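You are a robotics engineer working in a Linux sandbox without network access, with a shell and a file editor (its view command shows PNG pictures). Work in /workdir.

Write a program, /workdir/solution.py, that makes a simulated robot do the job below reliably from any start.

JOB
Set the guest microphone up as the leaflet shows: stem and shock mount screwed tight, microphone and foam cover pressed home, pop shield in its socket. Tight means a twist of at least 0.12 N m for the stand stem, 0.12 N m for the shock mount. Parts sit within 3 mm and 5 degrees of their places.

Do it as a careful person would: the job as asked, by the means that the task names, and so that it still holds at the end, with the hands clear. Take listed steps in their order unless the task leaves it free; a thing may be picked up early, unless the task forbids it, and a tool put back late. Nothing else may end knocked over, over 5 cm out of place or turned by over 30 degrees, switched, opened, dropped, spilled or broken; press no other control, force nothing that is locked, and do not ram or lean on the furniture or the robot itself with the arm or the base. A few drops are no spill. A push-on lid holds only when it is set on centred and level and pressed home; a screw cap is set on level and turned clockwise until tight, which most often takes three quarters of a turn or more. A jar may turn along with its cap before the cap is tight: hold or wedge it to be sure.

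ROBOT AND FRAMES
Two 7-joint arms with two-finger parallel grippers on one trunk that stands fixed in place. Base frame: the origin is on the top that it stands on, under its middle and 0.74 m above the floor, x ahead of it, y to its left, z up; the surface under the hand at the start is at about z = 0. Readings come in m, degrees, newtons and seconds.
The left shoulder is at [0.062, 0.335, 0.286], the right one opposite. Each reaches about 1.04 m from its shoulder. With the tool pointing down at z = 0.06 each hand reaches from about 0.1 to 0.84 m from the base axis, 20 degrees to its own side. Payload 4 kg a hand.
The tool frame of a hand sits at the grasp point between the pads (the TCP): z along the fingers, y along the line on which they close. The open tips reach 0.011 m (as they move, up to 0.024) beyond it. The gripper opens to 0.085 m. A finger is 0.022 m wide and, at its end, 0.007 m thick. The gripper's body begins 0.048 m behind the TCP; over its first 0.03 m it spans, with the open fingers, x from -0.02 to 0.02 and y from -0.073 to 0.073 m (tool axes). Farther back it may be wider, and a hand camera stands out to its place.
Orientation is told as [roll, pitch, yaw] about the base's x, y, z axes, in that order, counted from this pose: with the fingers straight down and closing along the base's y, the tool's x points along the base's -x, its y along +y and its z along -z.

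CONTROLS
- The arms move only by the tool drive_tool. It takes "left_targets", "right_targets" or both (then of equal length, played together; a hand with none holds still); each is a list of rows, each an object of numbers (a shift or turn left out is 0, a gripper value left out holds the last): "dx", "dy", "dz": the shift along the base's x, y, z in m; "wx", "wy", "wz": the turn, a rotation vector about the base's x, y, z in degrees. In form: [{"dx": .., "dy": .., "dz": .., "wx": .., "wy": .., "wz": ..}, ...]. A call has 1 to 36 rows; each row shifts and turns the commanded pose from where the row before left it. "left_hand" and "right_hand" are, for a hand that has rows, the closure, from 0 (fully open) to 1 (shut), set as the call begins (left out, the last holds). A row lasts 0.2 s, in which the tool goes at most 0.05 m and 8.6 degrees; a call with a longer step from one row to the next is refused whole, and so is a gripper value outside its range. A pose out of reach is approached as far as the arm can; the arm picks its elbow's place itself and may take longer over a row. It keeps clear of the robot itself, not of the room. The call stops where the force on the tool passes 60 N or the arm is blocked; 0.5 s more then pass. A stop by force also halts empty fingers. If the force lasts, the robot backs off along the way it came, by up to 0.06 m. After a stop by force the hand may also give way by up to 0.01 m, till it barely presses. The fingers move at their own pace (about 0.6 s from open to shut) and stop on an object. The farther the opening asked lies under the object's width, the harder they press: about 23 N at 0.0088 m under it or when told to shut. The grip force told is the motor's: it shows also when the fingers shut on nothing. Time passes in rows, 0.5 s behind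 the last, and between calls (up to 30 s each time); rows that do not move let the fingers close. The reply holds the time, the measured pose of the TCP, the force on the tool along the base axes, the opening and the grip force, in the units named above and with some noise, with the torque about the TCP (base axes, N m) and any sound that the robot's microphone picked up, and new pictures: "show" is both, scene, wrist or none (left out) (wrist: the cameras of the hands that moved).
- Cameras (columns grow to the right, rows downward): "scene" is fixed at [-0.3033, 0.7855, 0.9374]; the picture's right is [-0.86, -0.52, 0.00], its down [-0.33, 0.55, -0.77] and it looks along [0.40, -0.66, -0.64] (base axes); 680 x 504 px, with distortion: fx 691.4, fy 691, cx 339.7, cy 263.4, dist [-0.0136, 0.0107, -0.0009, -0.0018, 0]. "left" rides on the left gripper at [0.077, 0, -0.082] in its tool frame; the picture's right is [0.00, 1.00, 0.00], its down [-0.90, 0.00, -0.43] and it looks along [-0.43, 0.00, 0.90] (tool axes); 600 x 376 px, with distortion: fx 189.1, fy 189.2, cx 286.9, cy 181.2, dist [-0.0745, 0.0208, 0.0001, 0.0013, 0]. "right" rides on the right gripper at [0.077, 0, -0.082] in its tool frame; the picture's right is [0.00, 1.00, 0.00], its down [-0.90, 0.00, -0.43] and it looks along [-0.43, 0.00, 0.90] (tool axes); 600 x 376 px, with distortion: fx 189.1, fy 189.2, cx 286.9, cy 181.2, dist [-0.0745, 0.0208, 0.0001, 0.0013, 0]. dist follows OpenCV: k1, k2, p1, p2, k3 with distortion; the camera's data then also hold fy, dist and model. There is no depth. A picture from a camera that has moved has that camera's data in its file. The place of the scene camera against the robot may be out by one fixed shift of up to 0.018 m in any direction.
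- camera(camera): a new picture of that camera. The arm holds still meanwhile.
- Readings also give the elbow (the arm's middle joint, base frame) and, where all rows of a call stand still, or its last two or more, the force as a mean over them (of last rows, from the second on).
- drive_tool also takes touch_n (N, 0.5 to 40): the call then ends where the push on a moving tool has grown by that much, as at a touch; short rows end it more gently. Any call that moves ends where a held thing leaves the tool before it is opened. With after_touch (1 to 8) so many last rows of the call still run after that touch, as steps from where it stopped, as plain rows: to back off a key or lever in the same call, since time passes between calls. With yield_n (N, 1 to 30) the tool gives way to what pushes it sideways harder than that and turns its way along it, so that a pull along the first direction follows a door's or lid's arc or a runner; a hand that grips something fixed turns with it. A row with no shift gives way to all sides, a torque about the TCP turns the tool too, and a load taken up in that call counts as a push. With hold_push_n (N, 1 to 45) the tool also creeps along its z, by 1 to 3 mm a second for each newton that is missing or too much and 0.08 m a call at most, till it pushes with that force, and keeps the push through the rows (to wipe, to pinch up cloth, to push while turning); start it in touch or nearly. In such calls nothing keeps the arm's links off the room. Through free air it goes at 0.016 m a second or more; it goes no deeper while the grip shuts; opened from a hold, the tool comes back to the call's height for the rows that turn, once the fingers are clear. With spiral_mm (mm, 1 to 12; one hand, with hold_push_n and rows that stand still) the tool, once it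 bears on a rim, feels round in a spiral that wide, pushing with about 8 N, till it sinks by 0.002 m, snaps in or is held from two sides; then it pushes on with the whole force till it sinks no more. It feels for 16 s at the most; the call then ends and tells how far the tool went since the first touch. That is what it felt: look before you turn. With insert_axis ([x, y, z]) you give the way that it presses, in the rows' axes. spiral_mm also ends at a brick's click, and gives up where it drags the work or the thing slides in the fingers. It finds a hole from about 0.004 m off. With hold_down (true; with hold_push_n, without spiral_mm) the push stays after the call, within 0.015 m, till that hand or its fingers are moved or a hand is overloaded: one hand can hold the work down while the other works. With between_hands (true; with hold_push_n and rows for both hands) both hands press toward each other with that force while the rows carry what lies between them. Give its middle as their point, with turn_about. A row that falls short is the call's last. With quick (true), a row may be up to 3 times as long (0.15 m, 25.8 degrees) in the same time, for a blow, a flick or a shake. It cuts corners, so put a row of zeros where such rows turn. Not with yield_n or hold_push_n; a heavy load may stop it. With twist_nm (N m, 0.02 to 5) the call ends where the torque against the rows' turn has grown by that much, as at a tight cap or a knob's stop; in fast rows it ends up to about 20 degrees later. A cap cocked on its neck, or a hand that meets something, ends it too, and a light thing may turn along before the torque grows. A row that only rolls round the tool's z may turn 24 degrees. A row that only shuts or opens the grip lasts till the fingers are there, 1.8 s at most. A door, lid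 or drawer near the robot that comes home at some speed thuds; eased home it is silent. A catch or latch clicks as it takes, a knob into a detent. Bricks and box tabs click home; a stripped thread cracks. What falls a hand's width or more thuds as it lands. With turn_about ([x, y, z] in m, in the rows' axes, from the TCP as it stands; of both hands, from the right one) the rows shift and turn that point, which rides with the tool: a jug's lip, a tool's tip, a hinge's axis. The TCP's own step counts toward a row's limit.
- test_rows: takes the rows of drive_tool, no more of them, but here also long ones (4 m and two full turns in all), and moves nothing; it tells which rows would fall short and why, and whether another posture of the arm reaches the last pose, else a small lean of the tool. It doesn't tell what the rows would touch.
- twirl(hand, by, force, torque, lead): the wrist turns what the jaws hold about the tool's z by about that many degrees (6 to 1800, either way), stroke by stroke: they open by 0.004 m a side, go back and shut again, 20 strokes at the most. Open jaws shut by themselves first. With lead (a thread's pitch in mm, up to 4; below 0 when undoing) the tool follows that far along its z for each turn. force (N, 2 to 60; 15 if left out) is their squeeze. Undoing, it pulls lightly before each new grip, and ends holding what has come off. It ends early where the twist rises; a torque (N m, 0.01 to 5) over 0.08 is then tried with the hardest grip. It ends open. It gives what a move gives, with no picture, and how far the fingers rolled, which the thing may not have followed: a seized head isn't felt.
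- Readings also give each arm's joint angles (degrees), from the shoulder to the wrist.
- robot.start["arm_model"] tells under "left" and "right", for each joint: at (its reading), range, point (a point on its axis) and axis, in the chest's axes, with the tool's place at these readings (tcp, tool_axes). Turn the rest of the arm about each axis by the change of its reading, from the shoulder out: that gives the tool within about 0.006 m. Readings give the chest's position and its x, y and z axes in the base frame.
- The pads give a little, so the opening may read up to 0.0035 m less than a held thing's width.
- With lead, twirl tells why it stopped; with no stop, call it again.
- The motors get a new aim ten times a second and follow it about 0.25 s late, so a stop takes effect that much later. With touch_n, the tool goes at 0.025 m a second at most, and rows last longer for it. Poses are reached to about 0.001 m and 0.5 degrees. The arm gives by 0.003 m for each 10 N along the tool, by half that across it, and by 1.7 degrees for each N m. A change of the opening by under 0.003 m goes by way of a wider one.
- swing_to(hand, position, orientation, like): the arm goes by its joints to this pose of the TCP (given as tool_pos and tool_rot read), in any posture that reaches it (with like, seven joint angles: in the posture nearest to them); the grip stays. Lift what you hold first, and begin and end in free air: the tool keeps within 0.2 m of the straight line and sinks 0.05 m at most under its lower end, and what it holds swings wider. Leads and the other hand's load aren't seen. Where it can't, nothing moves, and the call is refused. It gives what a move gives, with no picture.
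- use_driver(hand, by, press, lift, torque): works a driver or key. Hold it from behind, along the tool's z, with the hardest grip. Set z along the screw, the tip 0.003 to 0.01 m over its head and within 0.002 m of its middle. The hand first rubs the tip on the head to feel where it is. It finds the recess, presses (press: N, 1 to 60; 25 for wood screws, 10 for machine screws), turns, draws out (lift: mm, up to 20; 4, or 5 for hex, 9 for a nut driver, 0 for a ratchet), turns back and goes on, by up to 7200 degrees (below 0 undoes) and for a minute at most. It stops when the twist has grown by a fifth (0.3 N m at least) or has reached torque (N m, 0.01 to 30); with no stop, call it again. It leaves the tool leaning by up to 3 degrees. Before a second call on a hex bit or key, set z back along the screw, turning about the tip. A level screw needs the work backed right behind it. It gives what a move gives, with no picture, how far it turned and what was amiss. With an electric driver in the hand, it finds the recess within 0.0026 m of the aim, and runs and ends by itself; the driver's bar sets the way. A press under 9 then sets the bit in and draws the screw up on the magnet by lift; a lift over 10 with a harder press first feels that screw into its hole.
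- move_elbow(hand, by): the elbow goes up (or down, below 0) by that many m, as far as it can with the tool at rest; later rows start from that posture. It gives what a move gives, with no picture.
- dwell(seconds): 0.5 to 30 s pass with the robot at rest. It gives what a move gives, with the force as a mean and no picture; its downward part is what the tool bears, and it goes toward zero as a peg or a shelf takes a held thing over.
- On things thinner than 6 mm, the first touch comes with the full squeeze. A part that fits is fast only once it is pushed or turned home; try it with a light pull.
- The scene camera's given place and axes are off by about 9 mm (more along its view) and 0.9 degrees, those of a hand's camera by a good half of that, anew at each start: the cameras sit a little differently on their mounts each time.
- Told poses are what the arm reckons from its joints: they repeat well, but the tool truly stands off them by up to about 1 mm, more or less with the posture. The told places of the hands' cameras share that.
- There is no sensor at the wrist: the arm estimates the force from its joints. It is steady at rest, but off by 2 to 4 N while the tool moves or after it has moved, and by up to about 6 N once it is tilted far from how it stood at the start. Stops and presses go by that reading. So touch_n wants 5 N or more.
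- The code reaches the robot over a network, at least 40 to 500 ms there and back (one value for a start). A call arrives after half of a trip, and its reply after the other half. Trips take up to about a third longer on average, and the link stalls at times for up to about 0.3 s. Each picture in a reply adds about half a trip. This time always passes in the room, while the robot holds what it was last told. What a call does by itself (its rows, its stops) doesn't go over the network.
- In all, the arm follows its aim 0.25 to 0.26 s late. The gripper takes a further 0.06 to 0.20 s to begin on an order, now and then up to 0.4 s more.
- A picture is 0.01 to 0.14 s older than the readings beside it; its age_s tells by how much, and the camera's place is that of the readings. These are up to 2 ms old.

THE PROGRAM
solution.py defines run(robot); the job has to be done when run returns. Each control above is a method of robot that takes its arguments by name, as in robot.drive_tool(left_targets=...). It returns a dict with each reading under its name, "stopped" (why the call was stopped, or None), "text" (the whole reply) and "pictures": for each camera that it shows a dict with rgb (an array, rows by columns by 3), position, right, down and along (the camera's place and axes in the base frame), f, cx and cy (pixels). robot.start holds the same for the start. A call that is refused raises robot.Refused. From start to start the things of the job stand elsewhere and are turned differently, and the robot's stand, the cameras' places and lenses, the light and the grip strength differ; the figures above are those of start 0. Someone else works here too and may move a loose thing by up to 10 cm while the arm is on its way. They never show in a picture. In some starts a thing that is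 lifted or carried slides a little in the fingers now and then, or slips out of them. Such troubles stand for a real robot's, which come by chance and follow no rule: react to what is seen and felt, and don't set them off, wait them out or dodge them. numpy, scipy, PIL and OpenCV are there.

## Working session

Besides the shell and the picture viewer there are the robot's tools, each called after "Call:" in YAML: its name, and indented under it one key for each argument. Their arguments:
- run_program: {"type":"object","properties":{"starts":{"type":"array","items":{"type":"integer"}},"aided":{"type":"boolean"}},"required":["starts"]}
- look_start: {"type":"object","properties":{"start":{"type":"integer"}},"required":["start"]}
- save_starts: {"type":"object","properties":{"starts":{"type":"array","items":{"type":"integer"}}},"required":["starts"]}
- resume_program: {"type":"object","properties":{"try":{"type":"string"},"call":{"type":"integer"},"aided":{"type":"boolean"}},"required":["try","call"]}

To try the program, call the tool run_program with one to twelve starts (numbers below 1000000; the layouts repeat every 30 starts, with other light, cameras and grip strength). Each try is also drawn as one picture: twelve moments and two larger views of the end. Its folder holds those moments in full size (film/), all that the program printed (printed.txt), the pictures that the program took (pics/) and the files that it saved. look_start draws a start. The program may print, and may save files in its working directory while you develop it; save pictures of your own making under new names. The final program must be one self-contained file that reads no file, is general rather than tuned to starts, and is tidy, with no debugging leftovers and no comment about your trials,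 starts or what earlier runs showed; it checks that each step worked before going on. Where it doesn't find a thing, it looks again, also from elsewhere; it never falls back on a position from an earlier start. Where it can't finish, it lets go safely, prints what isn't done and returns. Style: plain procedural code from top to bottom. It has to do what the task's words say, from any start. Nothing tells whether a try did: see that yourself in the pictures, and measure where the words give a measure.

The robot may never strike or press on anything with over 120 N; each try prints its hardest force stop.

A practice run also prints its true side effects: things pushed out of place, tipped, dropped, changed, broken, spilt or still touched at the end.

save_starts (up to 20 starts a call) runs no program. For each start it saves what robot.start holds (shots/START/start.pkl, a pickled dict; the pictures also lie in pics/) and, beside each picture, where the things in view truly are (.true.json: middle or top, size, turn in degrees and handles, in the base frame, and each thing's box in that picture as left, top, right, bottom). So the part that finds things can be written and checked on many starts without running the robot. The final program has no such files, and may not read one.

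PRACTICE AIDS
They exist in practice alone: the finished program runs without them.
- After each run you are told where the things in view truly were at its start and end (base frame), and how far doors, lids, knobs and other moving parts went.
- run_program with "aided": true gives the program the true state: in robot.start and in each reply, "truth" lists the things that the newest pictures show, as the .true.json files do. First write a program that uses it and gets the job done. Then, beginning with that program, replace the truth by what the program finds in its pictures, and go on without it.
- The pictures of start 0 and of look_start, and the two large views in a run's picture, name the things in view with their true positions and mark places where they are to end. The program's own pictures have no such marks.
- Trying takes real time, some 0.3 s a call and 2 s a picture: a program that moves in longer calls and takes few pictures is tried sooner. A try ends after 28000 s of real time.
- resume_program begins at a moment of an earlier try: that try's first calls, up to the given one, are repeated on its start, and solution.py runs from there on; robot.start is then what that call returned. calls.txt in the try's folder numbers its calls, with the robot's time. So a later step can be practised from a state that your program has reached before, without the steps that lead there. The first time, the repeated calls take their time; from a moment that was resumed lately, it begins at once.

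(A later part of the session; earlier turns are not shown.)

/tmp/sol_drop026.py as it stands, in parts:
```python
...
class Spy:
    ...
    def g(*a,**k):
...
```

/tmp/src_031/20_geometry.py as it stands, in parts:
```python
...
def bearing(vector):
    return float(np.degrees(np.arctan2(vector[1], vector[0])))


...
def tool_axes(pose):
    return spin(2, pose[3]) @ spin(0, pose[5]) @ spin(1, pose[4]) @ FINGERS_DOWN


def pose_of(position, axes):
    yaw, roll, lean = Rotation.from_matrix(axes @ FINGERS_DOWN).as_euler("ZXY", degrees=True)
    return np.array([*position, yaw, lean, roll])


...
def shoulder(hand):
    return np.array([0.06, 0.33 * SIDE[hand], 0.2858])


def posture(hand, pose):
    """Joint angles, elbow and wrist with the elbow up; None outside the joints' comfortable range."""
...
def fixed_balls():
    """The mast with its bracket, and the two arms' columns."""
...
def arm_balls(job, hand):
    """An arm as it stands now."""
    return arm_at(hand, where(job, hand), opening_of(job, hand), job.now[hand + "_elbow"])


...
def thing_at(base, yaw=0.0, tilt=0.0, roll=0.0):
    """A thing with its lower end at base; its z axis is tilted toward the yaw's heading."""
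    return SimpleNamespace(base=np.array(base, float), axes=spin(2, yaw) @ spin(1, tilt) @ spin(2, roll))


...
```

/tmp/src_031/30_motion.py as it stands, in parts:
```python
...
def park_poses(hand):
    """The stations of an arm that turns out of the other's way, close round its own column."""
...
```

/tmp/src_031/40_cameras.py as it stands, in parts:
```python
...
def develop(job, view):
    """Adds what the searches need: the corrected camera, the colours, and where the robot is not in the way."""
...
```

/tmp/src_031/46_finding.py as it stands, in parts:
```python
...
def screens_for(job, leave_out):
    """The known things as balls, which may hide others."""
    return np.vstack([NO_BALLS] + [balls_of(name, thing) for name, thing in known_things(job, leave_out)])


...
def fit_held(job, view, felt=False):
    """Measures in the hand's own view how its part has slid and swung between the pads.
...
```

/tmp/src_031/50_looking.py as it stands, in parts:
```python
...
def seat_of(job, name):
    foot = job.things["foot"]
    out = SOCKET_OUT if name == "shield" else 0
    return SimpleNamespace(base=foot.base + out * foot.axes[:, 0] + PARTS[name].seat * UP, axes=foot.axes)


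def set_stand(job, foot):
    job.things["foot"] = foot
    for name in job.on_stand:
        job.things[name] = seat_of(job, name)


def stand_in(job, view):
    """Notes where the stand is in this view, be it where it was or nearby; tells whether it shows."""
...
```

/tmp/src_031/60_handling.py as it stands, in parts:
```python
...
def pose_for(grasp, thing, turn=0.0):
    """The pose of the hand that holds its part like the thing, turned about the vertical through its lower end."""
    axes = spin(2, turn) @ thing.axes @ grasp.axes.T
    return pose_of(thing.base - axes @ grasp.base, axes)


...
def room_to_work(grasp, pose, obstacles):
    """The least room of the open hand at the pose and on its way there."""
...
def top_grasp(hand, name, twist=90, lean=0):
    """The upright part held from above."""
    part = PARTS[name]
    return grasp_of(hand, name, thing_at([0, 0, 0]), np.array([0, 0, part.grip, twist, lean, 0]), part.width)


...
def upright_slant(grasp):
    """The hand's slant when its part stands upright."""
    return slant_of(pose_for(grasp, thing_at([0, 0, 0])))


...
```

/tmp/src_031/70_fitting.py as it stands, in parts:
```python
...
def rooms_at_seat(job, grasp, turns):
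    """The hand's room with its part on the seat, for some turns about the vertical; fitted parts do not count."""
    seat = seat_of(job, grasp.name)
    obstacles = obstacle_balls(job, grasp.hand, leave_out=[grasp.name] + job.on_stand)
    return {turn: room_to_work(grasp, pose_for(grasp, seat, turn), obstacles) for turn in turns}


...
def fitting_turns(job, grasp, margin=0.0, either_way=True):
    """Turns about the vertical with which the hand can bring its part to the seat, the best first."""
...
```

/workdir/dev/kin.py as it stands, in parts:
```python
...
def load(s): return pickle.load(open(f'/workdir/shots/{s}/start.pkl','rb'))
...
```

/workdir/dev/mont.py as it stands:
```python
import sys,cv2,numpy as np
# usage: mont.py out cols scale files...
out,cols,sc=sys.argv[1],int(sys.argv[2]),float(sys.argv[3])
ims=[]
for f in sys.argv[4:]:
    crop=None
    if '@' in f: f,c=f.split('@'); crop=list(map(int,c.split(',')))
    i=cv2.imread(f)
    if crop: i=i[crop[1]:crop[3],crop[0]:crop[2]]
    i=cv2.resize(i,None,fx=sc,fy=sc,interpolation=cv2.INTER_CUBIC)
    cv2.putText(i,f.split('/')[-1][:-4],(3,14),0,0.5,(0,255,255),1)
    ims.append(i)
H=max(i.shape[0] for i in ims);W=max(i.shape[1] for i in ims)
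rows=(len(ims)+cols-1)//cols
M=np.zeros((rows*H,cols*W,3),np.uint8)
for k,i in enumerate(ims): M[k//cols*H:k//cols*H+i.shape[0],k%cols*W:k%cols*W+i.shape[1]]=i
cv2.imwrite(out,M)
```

```bash
cd /workdir; sed -n 228,345p src/46_finding.py; cat > dev/rp.py <<'EOF'
# replay of pictures of a final-build try
import sys,json,glob,pickle,copy; sys.path.insert(0,'/workdir/dev'); import data,numpy as np,cv2
from types import SimpleNamespace as NS
from scipy.spatial.transform import Rotation
G={}; data.src(G); g=NS(**G)
np.set_printoptions(precision=4,suppress=True,linewidth=200)
CAM=np.column_stack([[0,1,0],[-0.9015,0,-0.4328],[-0.4328,0,0.9015]])
def mkjob(layout):
    S=copy.deepcopy(pickle.load(open('/workdir/dev/stocks.pkl','rb'))[layout])
    now={}
    for h in g.SIDE: setpose(now,h,g.park_poses(h)[-1],0)
    job=G['new_job'](NS(start=now)); job.table=S['table']; job.wood=S['wood']; job.leaflet=S['leaflet']; job.wall=S['wall']; job.things=dict(S['world']); G['map_boards'](job)
    return job
def setpose(now,h,p,o):
    a=g.posture(h,p); now[h+'_tool_pos']=p[:3].tolist(); now[h+'_tool_rot']=Rotation.from_matrix(g.tool_axes(p)@g.FINGERS_DOWN).as_euler('xyz',degrees=True).tolist()
    now[h+'_opening']=o; now[h+'_elbow']=(a.elbow if a else g.shoulder(h)+0.42*g.UP).tolist(); now[h+'_joint angles']=a.joints if a else [0]*7
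def toolof(f):
    j=json.load(open(f[:-4]+'.json')); A=np.column_stack([j['right'],j['down'],j['along']]); T=Rotation.from_matrix(A@CAM.T).as_matrix()
    return g.pose_of(np.array(j['position'])-T@g.CAMERA_PLACE,T),j,A
def view(job,f,opening=0.085):
    hand=f.split('_')[-1][:-4]; p,j,A=toolof(f); setpose(job.now,hand,p,opening); job.aim[hand]=p; job.busy=hand
    lens=NS(focal=np.array([j['f'],j['fy']]),dist=np.array(j['dist'],float),middle=np.array([j['cx'],j['cy']]))
    v=NS(hand=hand,rgb=cv2.imread(f)[...,::-1].copy(),lens=lens,tool=p,told_place=np.array(j['position']),told_axes=A,robot=np.vstack([g.fixed_balls(),g.arm_balls(job,'left'),g.arm_balls(job,'right')]))
    return g.develop(job,v)
def pics(d,hand=''): return [f for f in sorted(glob.glob(f'/workdir/runs/{d}/pics/*{hand}.png')) if 'scene' not in f and '/000_' not in f]
EOF
cat > dev/q1.py <<'EOF'
from rp import *
job=mkjob(14); P=pics('032_start74','right')
for f in P[:-12]: print(f[-13:],toolof(f)[0])
view(job,P[0])
for n in 'stem mount mic foam'.split(): job.on_stand.append(n)
g.set_stand(job,g.thing_at([0.32,-0.118,0],-126)); del job.things['shield']
v=view(job,'/workdir/runs/032_start74/pics/452_right.png',0.008)
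for tw in (90,270):
    job.held=g.top_grasp('right','shield',tw); print(tw,g.fitting_turns(job,job.held),g.rooms_at_seat(job,job.held,(0,180)))
print(g.stand_in(job,v),job.things['foot'].base,g.bearing(job.things['foot'].axes[:,0]),job.things['foot'].slot_shows)
print(g.fitting_turns(job,job.held)); 
for k in range(2):
    g.fit_held(job,v); print(job.held.base,job.held.axes[:,2],g.upright_slant(job.held),g.fitting_turns(job,job.held),g.rooms_at_seat(job,job.held,(0,180)))
    below=g.screens_for(job,[n for n in g.PARTS if n not in job.on_stand]); print([g.room_to_work(job.held,g.pose_for(job.held,g.seat_of(job,'shield'),t),below) for t in (0,180)])
EOF
cd dev; python q1.py
```

```text
        if z < 0.05:
            column, row = np.round((np.array([x, y]) - FLOOR[0, 0, :2]) / CELL).astype(int)
            cv2.circle(taken, (int(column), int(row)), round(radius / CELL) + 1, 1, -1)
    return taken > 0


def screens_for(job, leave_out):
    """The known things as balls, which may hide others."""
    return np.vstack([NO_BALLS] + [balls_of(name, thing) for name, thing in known_things(job, leave_out)])


def quality_of(view, mask, name, fit):
    """From 0 to 1, how well the edges and colours in a view agree with a fitted part."""
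    hit, shows = contrast(view, mask, name, fit, np.zeros((1, 3)))
    return np.mean(fit.match) * np.sqrt(hit[0] / (shows[0] + 0.05))


def refine(job, views, name, thing, reaches=(8, 4, 2, 1.5)):
    """Fits a resting part to close views. A lying one is taken to lie flat, unless it fits much better propped up."""
    upright = abs(thing.axes[2, 2]) > 0.98
    freedoms = [(0.005, 0.005, 0, 0, 0, 8 * (not upright or name in ("foot", "shield")))]
    freedoms += [] if upright else [(0.005, 0.005, 0.006, 6, 6, 8)]
    screens, mask = screens_for(job, [name]), unscreened(job, views[-1], [name])
    fits = [fit_outline(views, name, thing, freedom, screens, reaches=reaches) for freedom in freedoms]
    for fit in fits:
        fit.quality = quality_of(views[-1], mask, name, fit)
    propped = fits[-1].quality > fits[0].quality + 0.1 and lowest(balls_of(name, fits[-1])) > -0.003
    return fits[-1] if propped else fits[0]


def slot_heading(job, view, foot):
    """The heading in which the socket's black slot shows on the foot, and how clearly."""
    yaws = np.arange(0, 360, 1.0)
    probes = np.array([[SOCKET_OUT + out + x, y, SOCKET_TOP] for out in (-0.0015, 0, 0.0015)
                       for x, y in ((0, -0.003), (0, 0.003), (-0.007, 0), (0.007, 0), (0, -0.01), (0, 0.01))])
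    points = np.array([probes @ spin(2, yaw).T for yaw in yaws]) + foot.base
    light = sample(view.shade, project(view, points))[..., 0].reshape(len(yaws), 3, 6)
    clearness = (light[..., 2:].min(axis=2) - light[..., :2].max(axis=2)).max(axis=1)
    clearness *= sample(unscreened(job, view, ["foot"]), project(view, points)).min(axis=1)
    return yaws[clearness.argmax()], clearness.max()


def fit_foot(job, view, foot):
    """Fits the foot to a close view. Its heading is read off the slot, and kept where that doesn't show."""
    fit = refine(job, [view], "foot", foot)
    yaw, clearness = slot_heading(job, view, fit)
    if clearness > 0.5:
        fit = refine(job, [view], "foot", thing_at(fit.base, yaw), reaches=(2, 1.5))
    else:
        fit.axes = foot.axes
    fit.slot_shows = clearness > 0.5
    return fit


def turned_to_shaft(view, shield, tilt):
    """The flat shield at a tilt, turned about its disc to where the thin shaft shows; and how clearly it does."""
    disc = shield.base + DISC_HEIGHT * shield.axes[:, 2]
    probes = np.array([[(0, y, -out) for y in (-0.007, 0.007, -0.002, 0, 0.002)]
                       for out in np.linspace(0.045, 0.12, 10)])
    turns = np.array([thing_at(disc, yaw, tilt).axes for yaw in range(360)])
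    pixels = project(view, disc + np.einsum("tij,pqj->tpqi", turns, probes))
    colours = sample(view.smooth, pixels)
    steps = np.linalg.norm(colours[:, :, :2, None] - colours[:, :, None], axis=-1)
    ridge = np.maximum(steps[..., 2:].min(axis=2).max(axis=2) - steps[..., 0, 1] / 2, 0)
    clearness = (ridge / (ridge + 8) * sample(view.clear, pixels).min(axis=2)).mean(axis=1)
    axes = turns[clearness.argmax()]
    return SimpleNamespace(base=disc - DISC_HEIGHT * axes[:, 2], axes=axes), clearness.max()


def look_alikes(job, view, name, thing):
    """What a rough find may really be: a lying part may have its ends swapped, a flat shield point any way."""
    if abs(thing.axes[2, 2]) > 0.1:
        return [thing]
    if name == "shield":
        fit = refine(job, [view], name, thing)
        turned = (turned_to_shaft(view, fit, tilt) for tilt in (90, 96))
        return [shield for shield, clearness in turned if clearness > 0.4] or [thing]
    swapped = SimpleNamespace(base=thing.base + 2 * key_height(name) * thing.axes[:, 2], axes=thing.axes * [1, -1, -1])
    return [thing, swapped]


def recognise(job, view, name, near):
    """The part as a close view shows it near a point, or None."""
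    found = guesses(job, [view], name, near)
    likely = [thing for thing, score in found if score > 0.6 * max(score for _, score in found)]
    fits = [refine(job, [view], name, variant) for thing in likely for variant in look_alikes(job, view, name, thing)]
    others = screens_for(job, [name, "foot"])
    fits = [fit for fit in fits if not len(others) or room_between(balls_of(name, fit), others) > -0.012]
    best = max(fits, key=lambda fit: fit.quality, default=None)
    return best if best and best.quality > SURE[name] else None


def has_left(job, view, name):
    """Whether the view shows bare table or board where a part is supposed to be."""
    points, mask = balls_of(name, job.things[name])[:, :3], unscreened(job, view, [name])
    return share_in_colour([view], [mask], points, ["table", "wood"]).mean() > 0.25


def marks_of(view, name, thing):
    """Visible points of a part's outline and of the lines round it, with their normals in the picture and weights."""
    points, normals = outline(view, name, thing, most=400 if name == "shield" else 110)
    if name == "shield":
        telling = (points[:, 2] > 0.025) & ((points[:, 2] < 0.15) | (np.abs(normals[:, 1]) > 0.5))
        points, normals = points[telling], normals[telling]
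    for z, radius in LINES[name]:
        outward = ring(max(int(radius * 2500), 20))
        line = radius * outward + z * UP
        sight = unit((view.place - thing.base) @ thing.axes - line)
        shows = sight[:, 2] > 0.3 if z > length_of(name) - 0.003 else (sight * outward).sum(axis=1) > 0.1
        step = pixels_of(view, thing, line + 1e-4 * np.cross(UP, outward)) - pixels_of(view, thing, line)
        points, normals = np.vstack([points, line[shows]]), np.vstack([normals, unit(step[shows, ::-1] * [1, -1])])
    seen = ~hidden(view.place, points @ thing.axes.T + thing.base, view.robot)
    weights = 0.3 + normals[:, 1] ** 2 if name == "shield" else np.ones(len(points))
    return points[seen], normals[seen].astype(np.float32), weights[seen]


def held_by_disc(grasp):
    return grasp.name == "shield" and grasp.width == PARTS["shield"].width
045_right.png [ 0.2493 -0.081   0.3792 -0.1398  0.3114  0.047 ]
049_right.png [  0.2395  -0.3004   0.3784 -90.0164   0.2998   0.1298]
054_right.png [   0.1799   -0.5411    0.3788 -179.8997    0.2023    0.2296]
058_right.png [   0.2638   -0.1211    0.1708 -179.8725    0.2944    0.329 ]
064_right.png [  0.3441  -0.1666   0.0801 -59.9281   0.1683   0.2237]
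071_right.png [ 0.3323 -0.0989  0.0799 60.22    0.3329  0.0301]
079_right.png [ 0.3725 -0.1228  0.0804  0.1827  0.3993  0.3294]
128_right.png [  0.1771   0.2577   0.1067 150.2199 -14.8097   0.1159]
141_right.png [ 0.2462  0.3121  0.1151 29.6842  0.2856 -0.0876]
149_right.png [  0.1724   0.2514   0.1054 135.0327 -14.5448   0.1894]
160_right.png [  0.255   -0.2141   0.1159 -89.9464   0.1461   0.0385]
163_right.png [  0.2411  -0.1649   0.105  -30.0754   0.0281  -0.1396]
439_right.png [  0.254   -0.5149   0.2861 150.1277   0.1138   0.0464]
443_right.png [   0.2968   -0.538     0.281  -167.7591   -0.0013    0.0861]
452_right.png [  0.2219  -0.1255   0.2728 144.416    0.0002   0.222 ]
453_right.png [  0.2219  -0.1255   0.2729 144.4153   0.0023   0.2177]
454_right.png [  0.2219  -0.1256   0.2729 144.4153   0.0023   0.2205]
90 [0, 180] {0: 0.06, 180: 0.06}
270 [0, 180] {0: 0.06, 180: 0.06}
True [ 0.3125 -0.1217  0.    ] -124.56269729243253 True
[0, 180]
[-0.0119  0.0016  0.1983] [ 0.064   0.     -0.9979] 3.670000000000005 [180] {0: 0.06, 180: 0.06}
[-0.0016444646165987955, 0.0014018398092795854]
[-0.012   0.0037  0.1979] [ 0.067   0.     -0.9978] 3.8400000000000505 [180] {0: 0.06, 180: 0.06}
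[-0.003682929696896331, 0.0034608199043771387]
```

```bash
cd /workdir/dev; cat > q2.py <<'EOF'
from rp import *
d=sys.argv[1]
for f in pics(d): print(f.split('/')[-1][:-4],toolof(f)[0].round(2).tolist(),end=' | ')
EOF
python q2.py 032_start75; cd ../runs/032_start75/pics; python /workdir/dev/mont.py /tmp/m.png 3 0.75 000_scene.png@0,60,600,436 019_left.png 023_left.png 028_left.png 045_right.png 059_right.png 089_left.png 094_left.png 102_left.png 120_right.png 151_right.png 160_right.png
```

```text
019_left [0.25, 0.08, 0.38, 0.04, -0.22, 0.07] | 023_left [0.24, 0.3, 0.38, 89.9, -0.06, 0.25] | 028_left [0.18, 0.54, 0.38, 179.83, 0.01, 0.21] | 045_right [0.25, -0.08, 0.38, 0.12, 0.43, -0.13] | 049_right [0.24, -0.3, 0.38, -89.53, 0.45, -0.1] | 053_right [0.24, 0.21, 0.17, -89.54, 0.42, -0.17] | 059_right [0.24, 0.32, 0.08, 90.26, 0.51, -0.02] | 066_right [0.27, 0.35, 0.08, 0.2, 0.21, -0.15] | 071_right [0.26, 0.35, 0.08, -179.46, 0.18, -0.14] | 089_left [0.24, 0.3, 0.18, -59.89, 0.26, 0.05] | 094_left [0.23, 0.39, 0.18, 60.51, 0.11, 0.03] | 099_left [0.25, 0.35, 0.17, -179.24, 0.11, -0.22] | 102_left [0.21, 0.4, 0.17, 90.47, 0.15, 0.0] | 120_right [-0.16, -0.25, 0.11, 89.69, 0.24, 0.01] | 151_right [-0.19, -0.28, 0.09, -44.89, -42.93, -2.83] | 160_right [-0.12, -0.22, 0.14, 59.91, 0.16, -0.01] | 167_right [-0.18, -0.42, 0.12, -120.04, 0.28, -0.15] | 175_right [-0.22, -0.22, 0.19, 120.08, 0.26, -0.01] | 181_right [-0.16, -0.29, 0.11, -44.21, -9.08, -10.09] | 189_right [-0.1, -0.24, 0.16, 60.04, 0.17, 0.21] | 198_right [-0.16, -0.44, 0.13, -120.1, 0.06, 0.06] | 231_right [-0.16, -0.32, 0.09, -45.4, -48.28, -0.11] | 247_right [-0.18, -0.43, 0.1, -119.89, 0.38, 0.11] | 255_right [-0.17, -0.21, 0.11, 90.12, 0.32, 0.03] | 262_right [-0.14, -0.23, 0.12, 89.85, 0.15, 0.12] |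 270_right [-0.17, -0.43, 0.12, -119.72, 0.18, -0.22] | 273_right [-0.15, -0.42, 0.14, -89.82, -0.05, -0.3] | 281_right [-0.13, -0.21, 0.1, 60.23, -0.09, -0.23] | 291_right [-0.15, -0.41, 0.12, -89.89, 0.04, -0.03] | 303_right [-0.09, -0.26, 0.19, 29.82, 0.44, -0.04] | 311_right [-0.12, -0.4, 0.16, -90.27, 0.01, 0.11] | 324_right [-0.16, -0.24, 0.1, 60.21, 0.09, 0.13] | 331_right [-0.21, -0.2, 0.08, 30.15, 0.4, -0.25] | 334_right [-0.17, -0.24, 0.08, 30.13, 0.4, -0.26] | 367_right [-0.26, -0.23, 0.08, 134.74, 47.95, -9.56] | 375_right [-0.25, -0.21, 0.09, 119.93, 0.26, -0.28] | 378_right [-0.16, -0.25, 0.09, 60.07, 0.2, -0.07] | 385_right [-0.15, -0.43, 0.13, -89.78, 0.27, -0.24] | 416_right [-0.12, -0.23, 0.15, 59.92, 0.42, 0.05] | 424_right [-0.22, -0.19, 0.11, 90.03, 0.25, 0.17] | 427_right [-0.16, -0.24, 0.1, 60.18, 0.25, 0.09] | 457_right [-0.17, -0.24, 0.09, 59.79, 0.31, -0.23] | 488_right [-0.17, -0.24, 0.11, 60.11, 0.35, -0.26] | 492_right [-0.28, -0.18, 0.11, 120.19, 0.22, -0.15] | 495_right [-0.17, -0.24, 0.09, 30.33, 0.5, -0.04] | 498_right [-0.2, -0.21, 0.09, 60.24, 0.2, -0.13] | 501_right [-0.3, -0.12, 0.11, 90.05, 0.29, -0.25] | 516_right [-0.32, -0.17, 0.09, 135.44, 48.63, -10.9] | 525_right [-0.28, -0.14, 0.1, 90.34, 0.25, -0.06] | 528_right [-0.23, -0.18, 0.1, 60.53, 0.19, 0.18] | 531_right [-0.15, -0.2, 0.09, 60.55, 0.19, 0.18] | 534_right [-0.16, -0.21, 0.16, 90.21, 0.22, 0.04] | 537_right [-0.13, -0.24, 0.18, 90.18, 0.24, 0.07] | 544_right [-0.1, -0.39, 0.1, 144.42, -24.27, -26.33] | 552_right [-0.16, -0.44, 0.11, -119.75, 0.02, 0.06] | 555_right [-0.11, -0.4, 0.15, -59.89, 0.04, 0.3] | 559_right [-0.16, -0.44, 0.1, -120.12, 0.07, 0.16] | 589_right [-0.17, -0.32, 0.08, -45.25, -46.75, 1.76] | 605_right [-0.13, -0.4, 0.14, -89.71, 0.2, -0.04] | 616_right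 [-0.16, -0.24, 0.1, 59.96, 0.38, 0.28] | 624_right [-0.2, -0.22, 0.11, -0.06, 0.49, -0.33] | 627_right [-0.25, -0.21, 0.07, -29.95, 0.26, -0.14] | 630_right [-0.22, -0.2, 0.08, 0.07, 0.33, -0.11] | 633_right [-0.19, -0.24, 0.09, 0.08, 0.32, -0.13] | 636_right [-0.13, -0.25, 0.15, 89.86, 0.16, -0.29] | 639_right [0.25, -0.08, 0.38, 20.88, 0.42, -0.19] | 643_right [0.24, -0.3, 0.38, -124.11, 0.33, -0.2] | 656_left [0.25, 0.08, 0.38, 39.74, 0.53, -0.01] | 659_left [0.24, 0.3, 0.38, 129.31, 0.5, 0.06] | 664_left [0.18, 0.54, 0.38, -159.28, 0.33, -0.02] | 667_left [0.49, 0.31, 0.12, -150.56, 0.2, -0.06] | 672_left [0.53, 0.3, 0.1, 89.52, -29.73, 0.16] | 679_left [0.16, 0.35, 0.11, -179.34, -29.68, 0.19] | 682_left [0.21, 0.35, 0.11, -178.88, -32.37, 0.44] | 688_left [0.21, 0.35, 0.08, -178.92, -33.52, -0.17] | 
```

View /tmp/m.png

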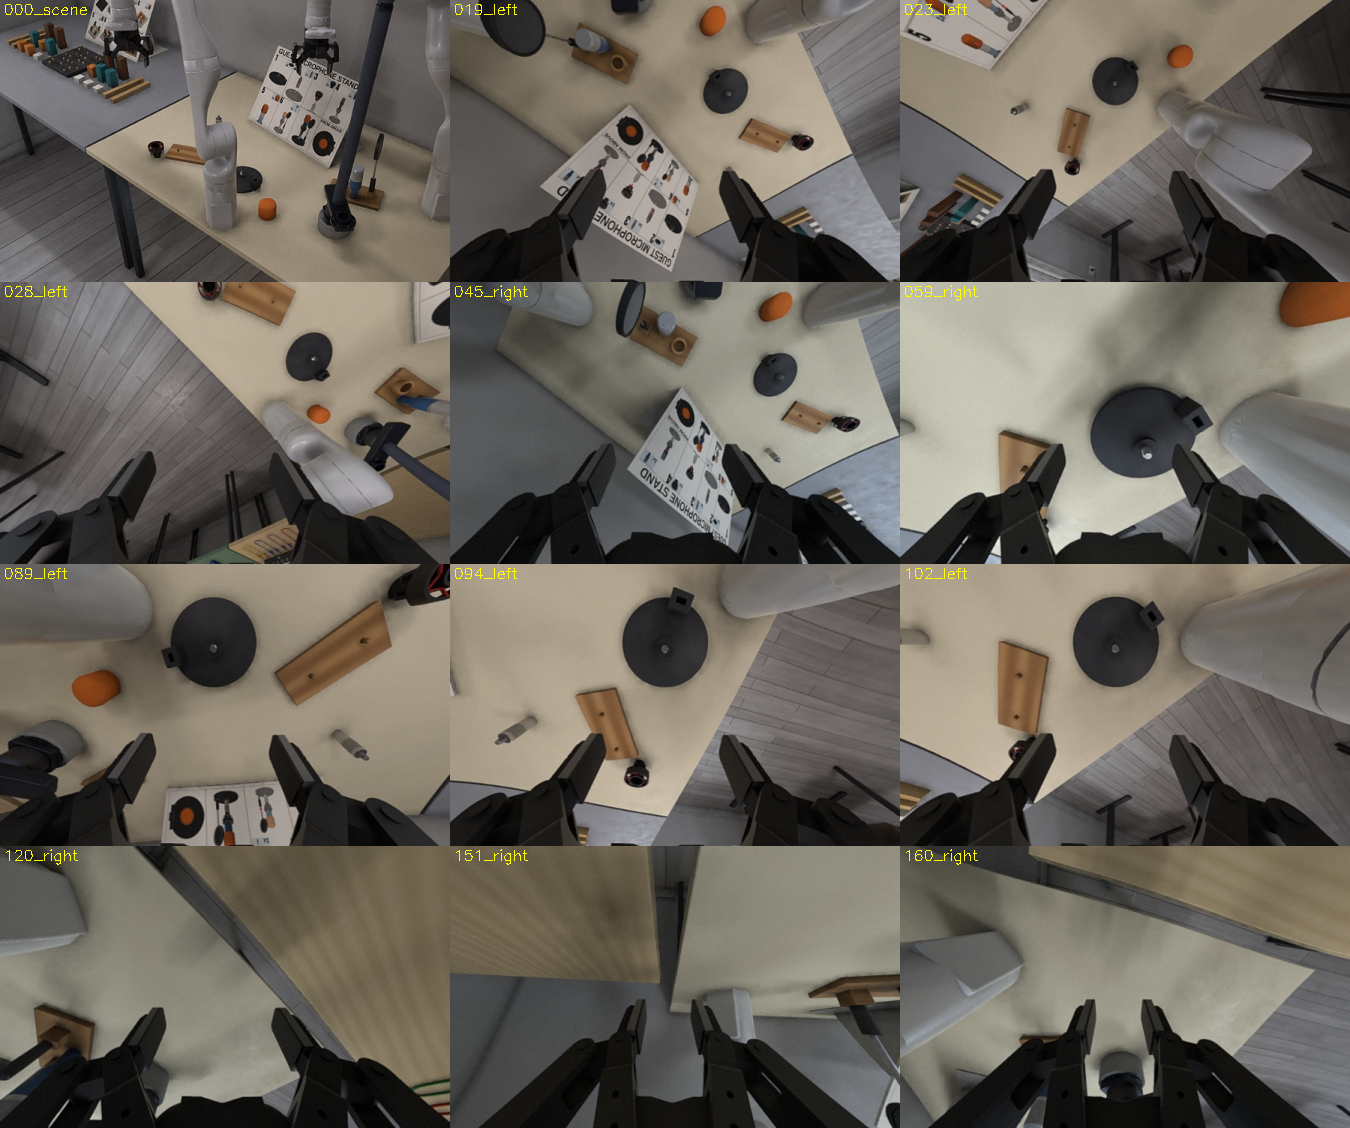

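```bash
cd /workdir; sed -n 1,227p src/46_finding.py; sed -n 56,120p src/44_outlines.py
```

```text
# ---------------------------------------------------------------- finding things

CELL = 0.004
SURE = {"foot": 0.55, "stem": 0.33, "mount": 0.55, "mic": 0.42, "foam": 0.6, "shield": 0.5}
SHADE_WEIGHTS = np.float32([0.7, 4, 4])
FLOOR = floor_grid((-0.3, 0.9), (-0.9, 0.9), CELL)


def unscreened(job, view, leave_out=()):
    """1 where neither the robot nor a known thing shows in the view."""
    mask = view.clear.copy()
    shapes = [pixels_of(view, thing, points)
              for name, thing in known_things(job, leave_out) for points, _ in pieces_of(name)]
    if job.leaflet:
        face = leaflet_points(job.leaflet, *np.mgrid[-1.03:1.04:0.103, -0.02:1.03:0.052])
        shapes.append(project(view, face).reshape(-1, 2))
    for pixels in shapes:
        pixels = pixels[pixels[:, 0] > -999].round().astype(np.int32)
        if len(pixels) > 2:
            cv2.fillConvexPoly(mask, cv2.convexHull(pixels), 0)
            cv2.polylines(mask, [cv2.convexHull(pixels)], True, 0, 3)
    return mask


def share_in_colour(views, masks, points, colours):
    """For each point, the share of the views seeing it in which it has one of the colours."""
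    votes, seen = np.zeros(points.shape[:-1]), np.zeros(points.shape[:-1])
    for view, mask in zip(views, masks):
        pixels = project(view, points)
        shows = sample(mask, pixels)
        votes += shows * sample(np.max([likeness(view.shade, colour) for colour in colours], axis=0), pixels)
        seen += shows
    return votes / (seen + 0.1)


def patches(cells, least):
    """The cells that belong to connected patches of at least that many."""
    _, labels, stats, _ = cv2.connectedComponentsWithStats(cells.astype(np.uint8))
    return cells & (stats[labels, cv2.CC_STAT_AREA] >= least)


def map_table(job, views):
    """Sets job.table: for each cell of the floor, how far inside the table's edge it lies."""
    bare = share_in_colour(views, [view.clear for view in views], FLOOR, ["table"]) > 0.4
    bare = cv2.morphologyEx(bare.astype(np.uint8), cv2.MORPH_OPEN, np.ones((5, 5), np.uint8)) > 0
    hull = cv2.convexHull(cv2.findNonZero(patches(bare, bare.sum() // 5).astype(np.uint8)))
    top = cv2.fillConvexPoly(np.zeros(bare.shape, np.uint8), hull, 1)
    job.table = cv2.distanceTransform(top, cv2.DIST_L2, 5) * CELL


def find_leaflet(job, views):
    """The leaning sheet, by its lower edge and the lower ends of its sides against the table."""
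    across = np.concatenate([np.linspace(-0.9, 0.9, 13), np.repeat([-0.95, 0.95], 5)])
    up = np.concatenate([np.full(13, 0.03), np.tile(np.linspace(0.04, 0.36, 5), 2)])
    beside = np.where(np.arange(23) < 13, across, 1.1 * across), np.where(np.arange(23) < 13, -0.04, up)
    papers = [cv2.dilate(likeness(view.shade, "paper"), np.ones((2, 2))) * view.clear for view in views]
    tables = [likeness(view.shade, "table") * view.clear for view in views]

    def best_of(spots, yaws):
        results = []
        for yaw in yaws:
            sheet = thing_at([0, 0, 0], yaw)
            inner, outer = (spots[:, None] + leaflet_points(sheet, *probes) for probes in ((across, up), beside))
            hits = np.sum([sample(paper, project(view, inner)) * sample(table, project(view, outer))
                           for view, paper, table in zip(views, papers, tables)], axis=0)
            scores = np.tanh(hits).mean(axis=1)
            results.append((scores.max(), yaw, spots[scores.argmax()]))
        return max(results, key=lambda result: result[0])

    papery = share_in_colour(views, [view.clear for view in views], FLOOR, ["paper"]) > 0.4
    near_paper = cv2.dilate(patches(papery, 30).astype(np.uint8), np.ones((9, 9), np.uint8)) > 0
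    spots = FLOOR[::3, ::3][(near_paper & (job.table > 0.06))[::3, ::3]]
    if len(spots):
        _, yaw, spot = best_of(spots, range(-90, 91, 5))
        nearby = spot + floor_grid((-0.03, 0.03), (-0.03, 0.03), CELL).reshape(-1, 3)
        score, yaw, spot = best_of(nearby, yaw + np.arange(-5, 6))
        job.leaflet = thing_at(spot, yaw) if score > 0.4 else None


def map_wall(job):
    """The wall stands along the table's edge behind the leaflet."""
    top = FLOOR[job.table > 0]
    turn = cv2.minAreaRect(top[:, :2].astype(np.float32))[2]
    behind = job.leaflet.axes[:, 0] if job.leaflet else heading(0)
    back = max((heading(turn + quarter) for quarter in (0, 90, 180, 270)), key=lambda way: way @ behind)
    middle, along = back * ((top @ back).max() + 0.1), np.cross(UP, back)
    job.wall = np.vstack([chain(middle - along, middle + along, 0.1) + [0, 0, z, 0] for z in np.arange(0, 0.8, 0.07)])


def map_wood(job, views):
    """Sets job.wood: for each cell, how far inside a wooden board's edge it lies."""
    wood = share_in_colour(views, [unscreened(job, view) for view in views], FLOOR + BOARD_TOP * UP, ["wood"]) > 0.4
    wood = patches(wood & (job.table > 0), 60).astype(np.uint8)
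    wood = cv2.morphologyEx(wood, cv2.MORPH_CLOSE, cv2.getStructuringElement(cv2.MORPH_ELLIPSE, (15, 15)))
    job.wood = cv2.distanceTransform(wood, cv2.DIST_L2, 5) * CELL


def map_boards(job):
    """The boards as balls: their tops, pegs along their middles, and the ring and socket of the shield's block."""
    tops = [(FLOOR[::2, ::2][job.wood[::2, ::2] > inset], z) for inset, z in ((0.005, BOARD_TOP), (0.034, PEG_TOP))]
    shield = job.things.get("shield")
    if shield and stands(shield):
        ends = [shield.base + side * RING_OUT * shield.axes[:, 0] for side in (1, -1)]
        inside = [np.sum(np.linalg.norm(tops[0][0] - end, axis=1) < 0.04) for end in ends]
        tops += [(spot * [1, 1, 0] + 0.013 * ring(10), RING_TOP) for spot in (shield.base, ends[np.argmax(inside)])]
        job.shield_front = unit(shield.base - ends[np.argmax(inside)])
    centres = np.vstack([spots + (z - 0.006) * UP for spots, z in tops])
    job.boards = np.column_stack([centres, np.full(len(centres), 0.006)])


def key_height(name):
    """The height on a part of the middle of its bulk."""
    return {"foot": 0.02, "mount": 0.036, "shield": DISC_HEIGHT}.get(name, length_of(name) / 2)


def thickness_of(name):
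    return np.vstack(PARTS[name].sections)[:, 1].max()


def resting(name, spot, yaw, tilt, roll=0.0):
    """A part at rest, with the middle of its bulk over a spot."""
    thing = thing_at(spot, yaw, tilt, roll)
    sunk = min((points @ thing.axes[2]).min() for points, _ in pieces_of(name))
    thing.base -= key_height(name) * thing.axes[:, 2] * [1, 1, 0] + sunk * UP
    return thing


def stances(job, name, exact):
    """The ways a part can rest over the origin, each in all its headings and with the cells where it can be so.

    Only an exact search tells a part on a board from one on the table.
    """
    grounds = [(0, True)]
    if exact and name != "foot":
        grounds.append((BOARD_TOP, cv2.dilate(job.wood, np.ones((17, 17), np.uint8)) > 0))
    for tilt in RESTING_TILTS[name]:
        yaws = {"foot": range(0, 360, 6), "shield": range(0, 180, 6)}.get(name, [0])
        yaws = np.arange(0, 360, min(0.75 / length_of(name), 12)) if tilt % 180 else yaws
        for level, cells in [(BOARD_TOP + 0.001, job.wood > 0.012)] if (name, tilt) == ("shield", 0) else grounds:
            yield [resting(name, level * UP, yaw, tilt, 90 * (tilt == ON_EDGE)) for yaw in yaws], cells


def contrast(view, mask, name, thing, shifts):
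    """For each shift of a thing: the share of its outline with its own colour inside and another outside,
    and the share that is in sight."""
    points, normals = outline(view, name, thing, most=32)
    inset = max(0.0035 * view.lens.focal[0] / np.linalg.norm(middle_of(name, thing) - view.place), 1.6)
    pixels = project(view, points @ thing.axes.T + thing.base + shifts[:, None])
    deep, inner, outer = (sample(view.shade, pixels + step * inset * normals) for step in (-2, -1, 1))
    right = np.zeros(pixels.shape[:2])
    painted = np.zeros(len(points), bool)
    for low, high, colour in PARTS[name].paint:
        band = (points[:, 2] >= low) & (points[:, 2] <= high)
        right[:, band] = np.maximum(likeness(inner[:, band], colour), likeness(deep[:, band], colour))
        painted |= band
    steps = [np.linalg.norm((inside - outer) * SHADE_WEIGHTS, axis=2) for inside in (inner, deep)]
    edge = np.clip((steps[0] + np.minimum(steps[1], 3 * steps[0])) / 0.7 - 0.25, 0, 1)
    shows = sample(mask, pixels - inset * normals) * painted / max(painted.sum(), 1)
    return (shows * right * edge).sum(axis=1), shows.sum(axis=1)


def standing_out(views, masks, name, height):
    """For each cell, how much a blob of the part's colour and no more than its width shows at a height over it."""
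    width = 2 * DISC_RADIUS if name == "shield" else 2 * thickness_of(name)
    disc = cv2.getStructuringElement(cv2.MORPH_ELLIPSE, (int(width / CELL) * 2 + 1,) * 2)
    votes, seen = np.zeros((2, *FLOOR.shape[:2]), np.float32)
    for view, mask in zip(views, masks):
        pixels = project(view, FLOOR + height * UP)
        own = np.max([likeness(view.shade, colour) for _, _, colour in PARTS[name].paint], axis=0)
        foreign = np.clip(np.linalg.norm(view.shade * SHADE_WEIGHTS, axis=2) / 0.6 - 0.25, 0, 1)
        shows = sample(mask, pixels)
        votes += shows * cv2.morphologyEx(sample(own * foreign, pixels) * shows, cv2.MORPH_TOPHAT, disc)
        seen += shows
    return cv2.blur(votes / (seen + 0.7), (int(width / CELL / 3) * 2 + 1,) * 2)


def best_place(views, masks, name, options, allowed, near):
    """The best of the options at the allowed cells where the part's colour stands out, with its score."""
    key = options[0].base + key_height(name) * options[0].axes[:, 2]
    promise = standing_out(views, masks, name, key[2]) * allowed
    enough = max(0.5 * promise.max(), 0.08)
    if near is not None:
        promise[cells_near(near, CELL)] = 1
    best, best_score = None, 0.0
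    for _ in range(8):
        row, column = np.unravel_index(promise.argmax(), promise.shape)
        if promise[row, column] < enough:
            break
        tile = np.s_[max(row - 6, 0):row + 7, max(column - 6, 0):column + 7]
        promise[tile] = 0
        middle, shifts = FLOOR[row, column], FLOOR[tile] - FLOOR[row, column]
        sights = [(view, mask) for view, mask in zip(views, masks)
                  if sample(mask, project(view, middle + shifts + key)).mean() > 0.3]
        shifts, shape = shifts.reshape(-1, 3), shifts.shape[:2]
        for option in options:
            thing = shifted(option, middle)
            hits, seen = np.zeros((2, *shape))
            for view, mask in sights:
                hit, shows = (part.reshape(shape) for part in contrast(view, mask, name, thing, shifts))
                hits += (hit + cv2.dilate(hit, np.ones((3, 3)))) / 2
                seen += shows
            scores = allowed[tile] * hits / (seen + 0.3)
            if scores.max() > best_score:
                best, best_score = shifted(thing, shifts[scores.argmax()]), scores.max()
    return best, best_score


def guesses(job, views, name, near=None, ruled_out=()):
    """The best place of a part in each stance, near a point or all over the table, with their scores."""
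    masks = [unscreened(job, view, [name]) for view in views]
    allowed = job.table > 0.03 if near is None else cells_near(near, 0.16)
    for spot in ruled_out:
        allowed &= ~cells_near(spot, 0.04)
    allowed &= ~cells_taken(job, name)
    found = [best_place(views, masks, name, options, allowed & cells, near)
             for options, cells in stances(job, name, exact=near is not None) if (allowed & cells).any()]
    return [(thing, score) for thing, score in found if score > 0.25]


def cells_near(point, distance):
    return np.linalg.norm((FLOOR - point)[..., :2], axis=-1) < distance


def cells_taken(job, name):
    """The cells where the part would be inside one of the other parts; it can rest on the stand's foot."""
    taken = np.zeros(FLOOR.shape[:2], np.uint8)
    for x, y, z, radius in screens_for(job, [name, "foot", "shield"]):
def pixels_of(view, thing, points):
    return project(view, points @ thing.axes.T + thing.base)


def find_edges(view, name, thing, reach, screens):
    """For the visible outline points, the nearest clear edge across the outline within reach pixels."""
    points, normals = outline(view, name, thing)
    pixels = pixels_of(view, thing, points)
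    seen = ((pixels > 4) & (pixels < np.array(view.rgb.shape[1::-1]) - 5)).all(axis=1)
    seen &= ~hidden(view.place, points @ thing.axes.T + thing.base, screens)
    points, normals, pixels = points[seen], normals[seen], pixels[seen]
    offsets = np.arange(-reach - 1.5, reach + 1.6, 0.5)
    across = pixels[:, None] + offsets[:, None] * normals[:, None]
    along = normals[:, None, ::-1] * [1, -1]
    colours = np.mean([sample(view.smooth, across + shift * along) for shift in (-1.2, 0, 1.2)], axis=0)
    slope = np.linalg.norm(colours[:, 4:] - colours[:, :-4], axis=2)
    offsets = offsets[2:-2]
    peaks = (slope[:, 1:-1] >= slope[:, :-2]) & (slope[:, 1:-1] > slope[:, 2:])
    merit = peaks * np.sqrt(slope[:, 1:-1]) * np.exp(-0.5 * (offsets[1:-1] / reach) ** 2)
    rows, best = np.arange(len(points)), merit.argmax(axis=1) + 1
    before, peak, after = (slope[rows, best + k] for k in (-1, 0, 1))
    curvature = np.minimum(before - 2 * peak + after, -1e-6)
    offset = offsets[best] + np.clip(0.25 * (before - after) / curvature, -0.25, 0.25)
    weight = np.clip((peak - 4) / 14, 0, 1) * (merit.max(axis=1) > 0)
    return SimpleNamespace(points=points, normals=normals, targets=pixels + offset[:, None] * normals, weight=weight,
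                           share=seen.mean())


def misfit(view, thing, edges):
    return ((pixels_of(view, thing, edges.points) - edges.targets) * edges.normals).sum(axis=1)


def nudged(name, thing, change, frame):
    """The thing shifted, and turned about its middle, by a change given in the frame's axes."""
    turn = Rotation.from_rotvec(frame @ change[3:]).as_matrix()
    middle = middle_of(name, thing)
    return SimpleNamespace(base=middle + turn @ (thing.base - middle) + frame @ change[:3], axes=turn @ thing.axes)


def robust_solution(residuals, start):
    return least_squares(residuals, start, loss="cauchy", diff_step=None, max_nfev=12).x


def fit_outline(views, name, thing, freedom, screens, frame=np.eye(3), reaches=(6, 3, 1.5)):
    """Moves a thing until its outline lies on the edges in the views; gives it and the share that does.

    freedom tells how far it may be expected to shift (m) and turn (degrees) along the frame's axes.
    """
    freedom = np.array([*freedom[:3], *np.radians(freedom[3:])])
    change, fitted = np.zeros(6), thing
    for reach in reaches:
        found = [(view, find_edges(view, name, fitted, reach, np.vstack([view.robot, screens]))) for view in views]

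        def residuals(values):
            trial = nudged(name, thing, values * freedom, frame)
            return np.concatenate([values] + [edges.weight * misfit(view, trial, edges) / (0.25 * reach + 0.2)
                                              for view, edges in found])

        change = robust_solution(residuals, change)
        fitted = nudged(name, thing, change * freedom, frame)
    fitted.match = [float(((np.abs(misfit(view, fitted, edges)) < 1) * (edges.weight > 0.2)).sum()
                          / max(len(edges.weight), 12)) for view, edges in found]
    return fitted
```

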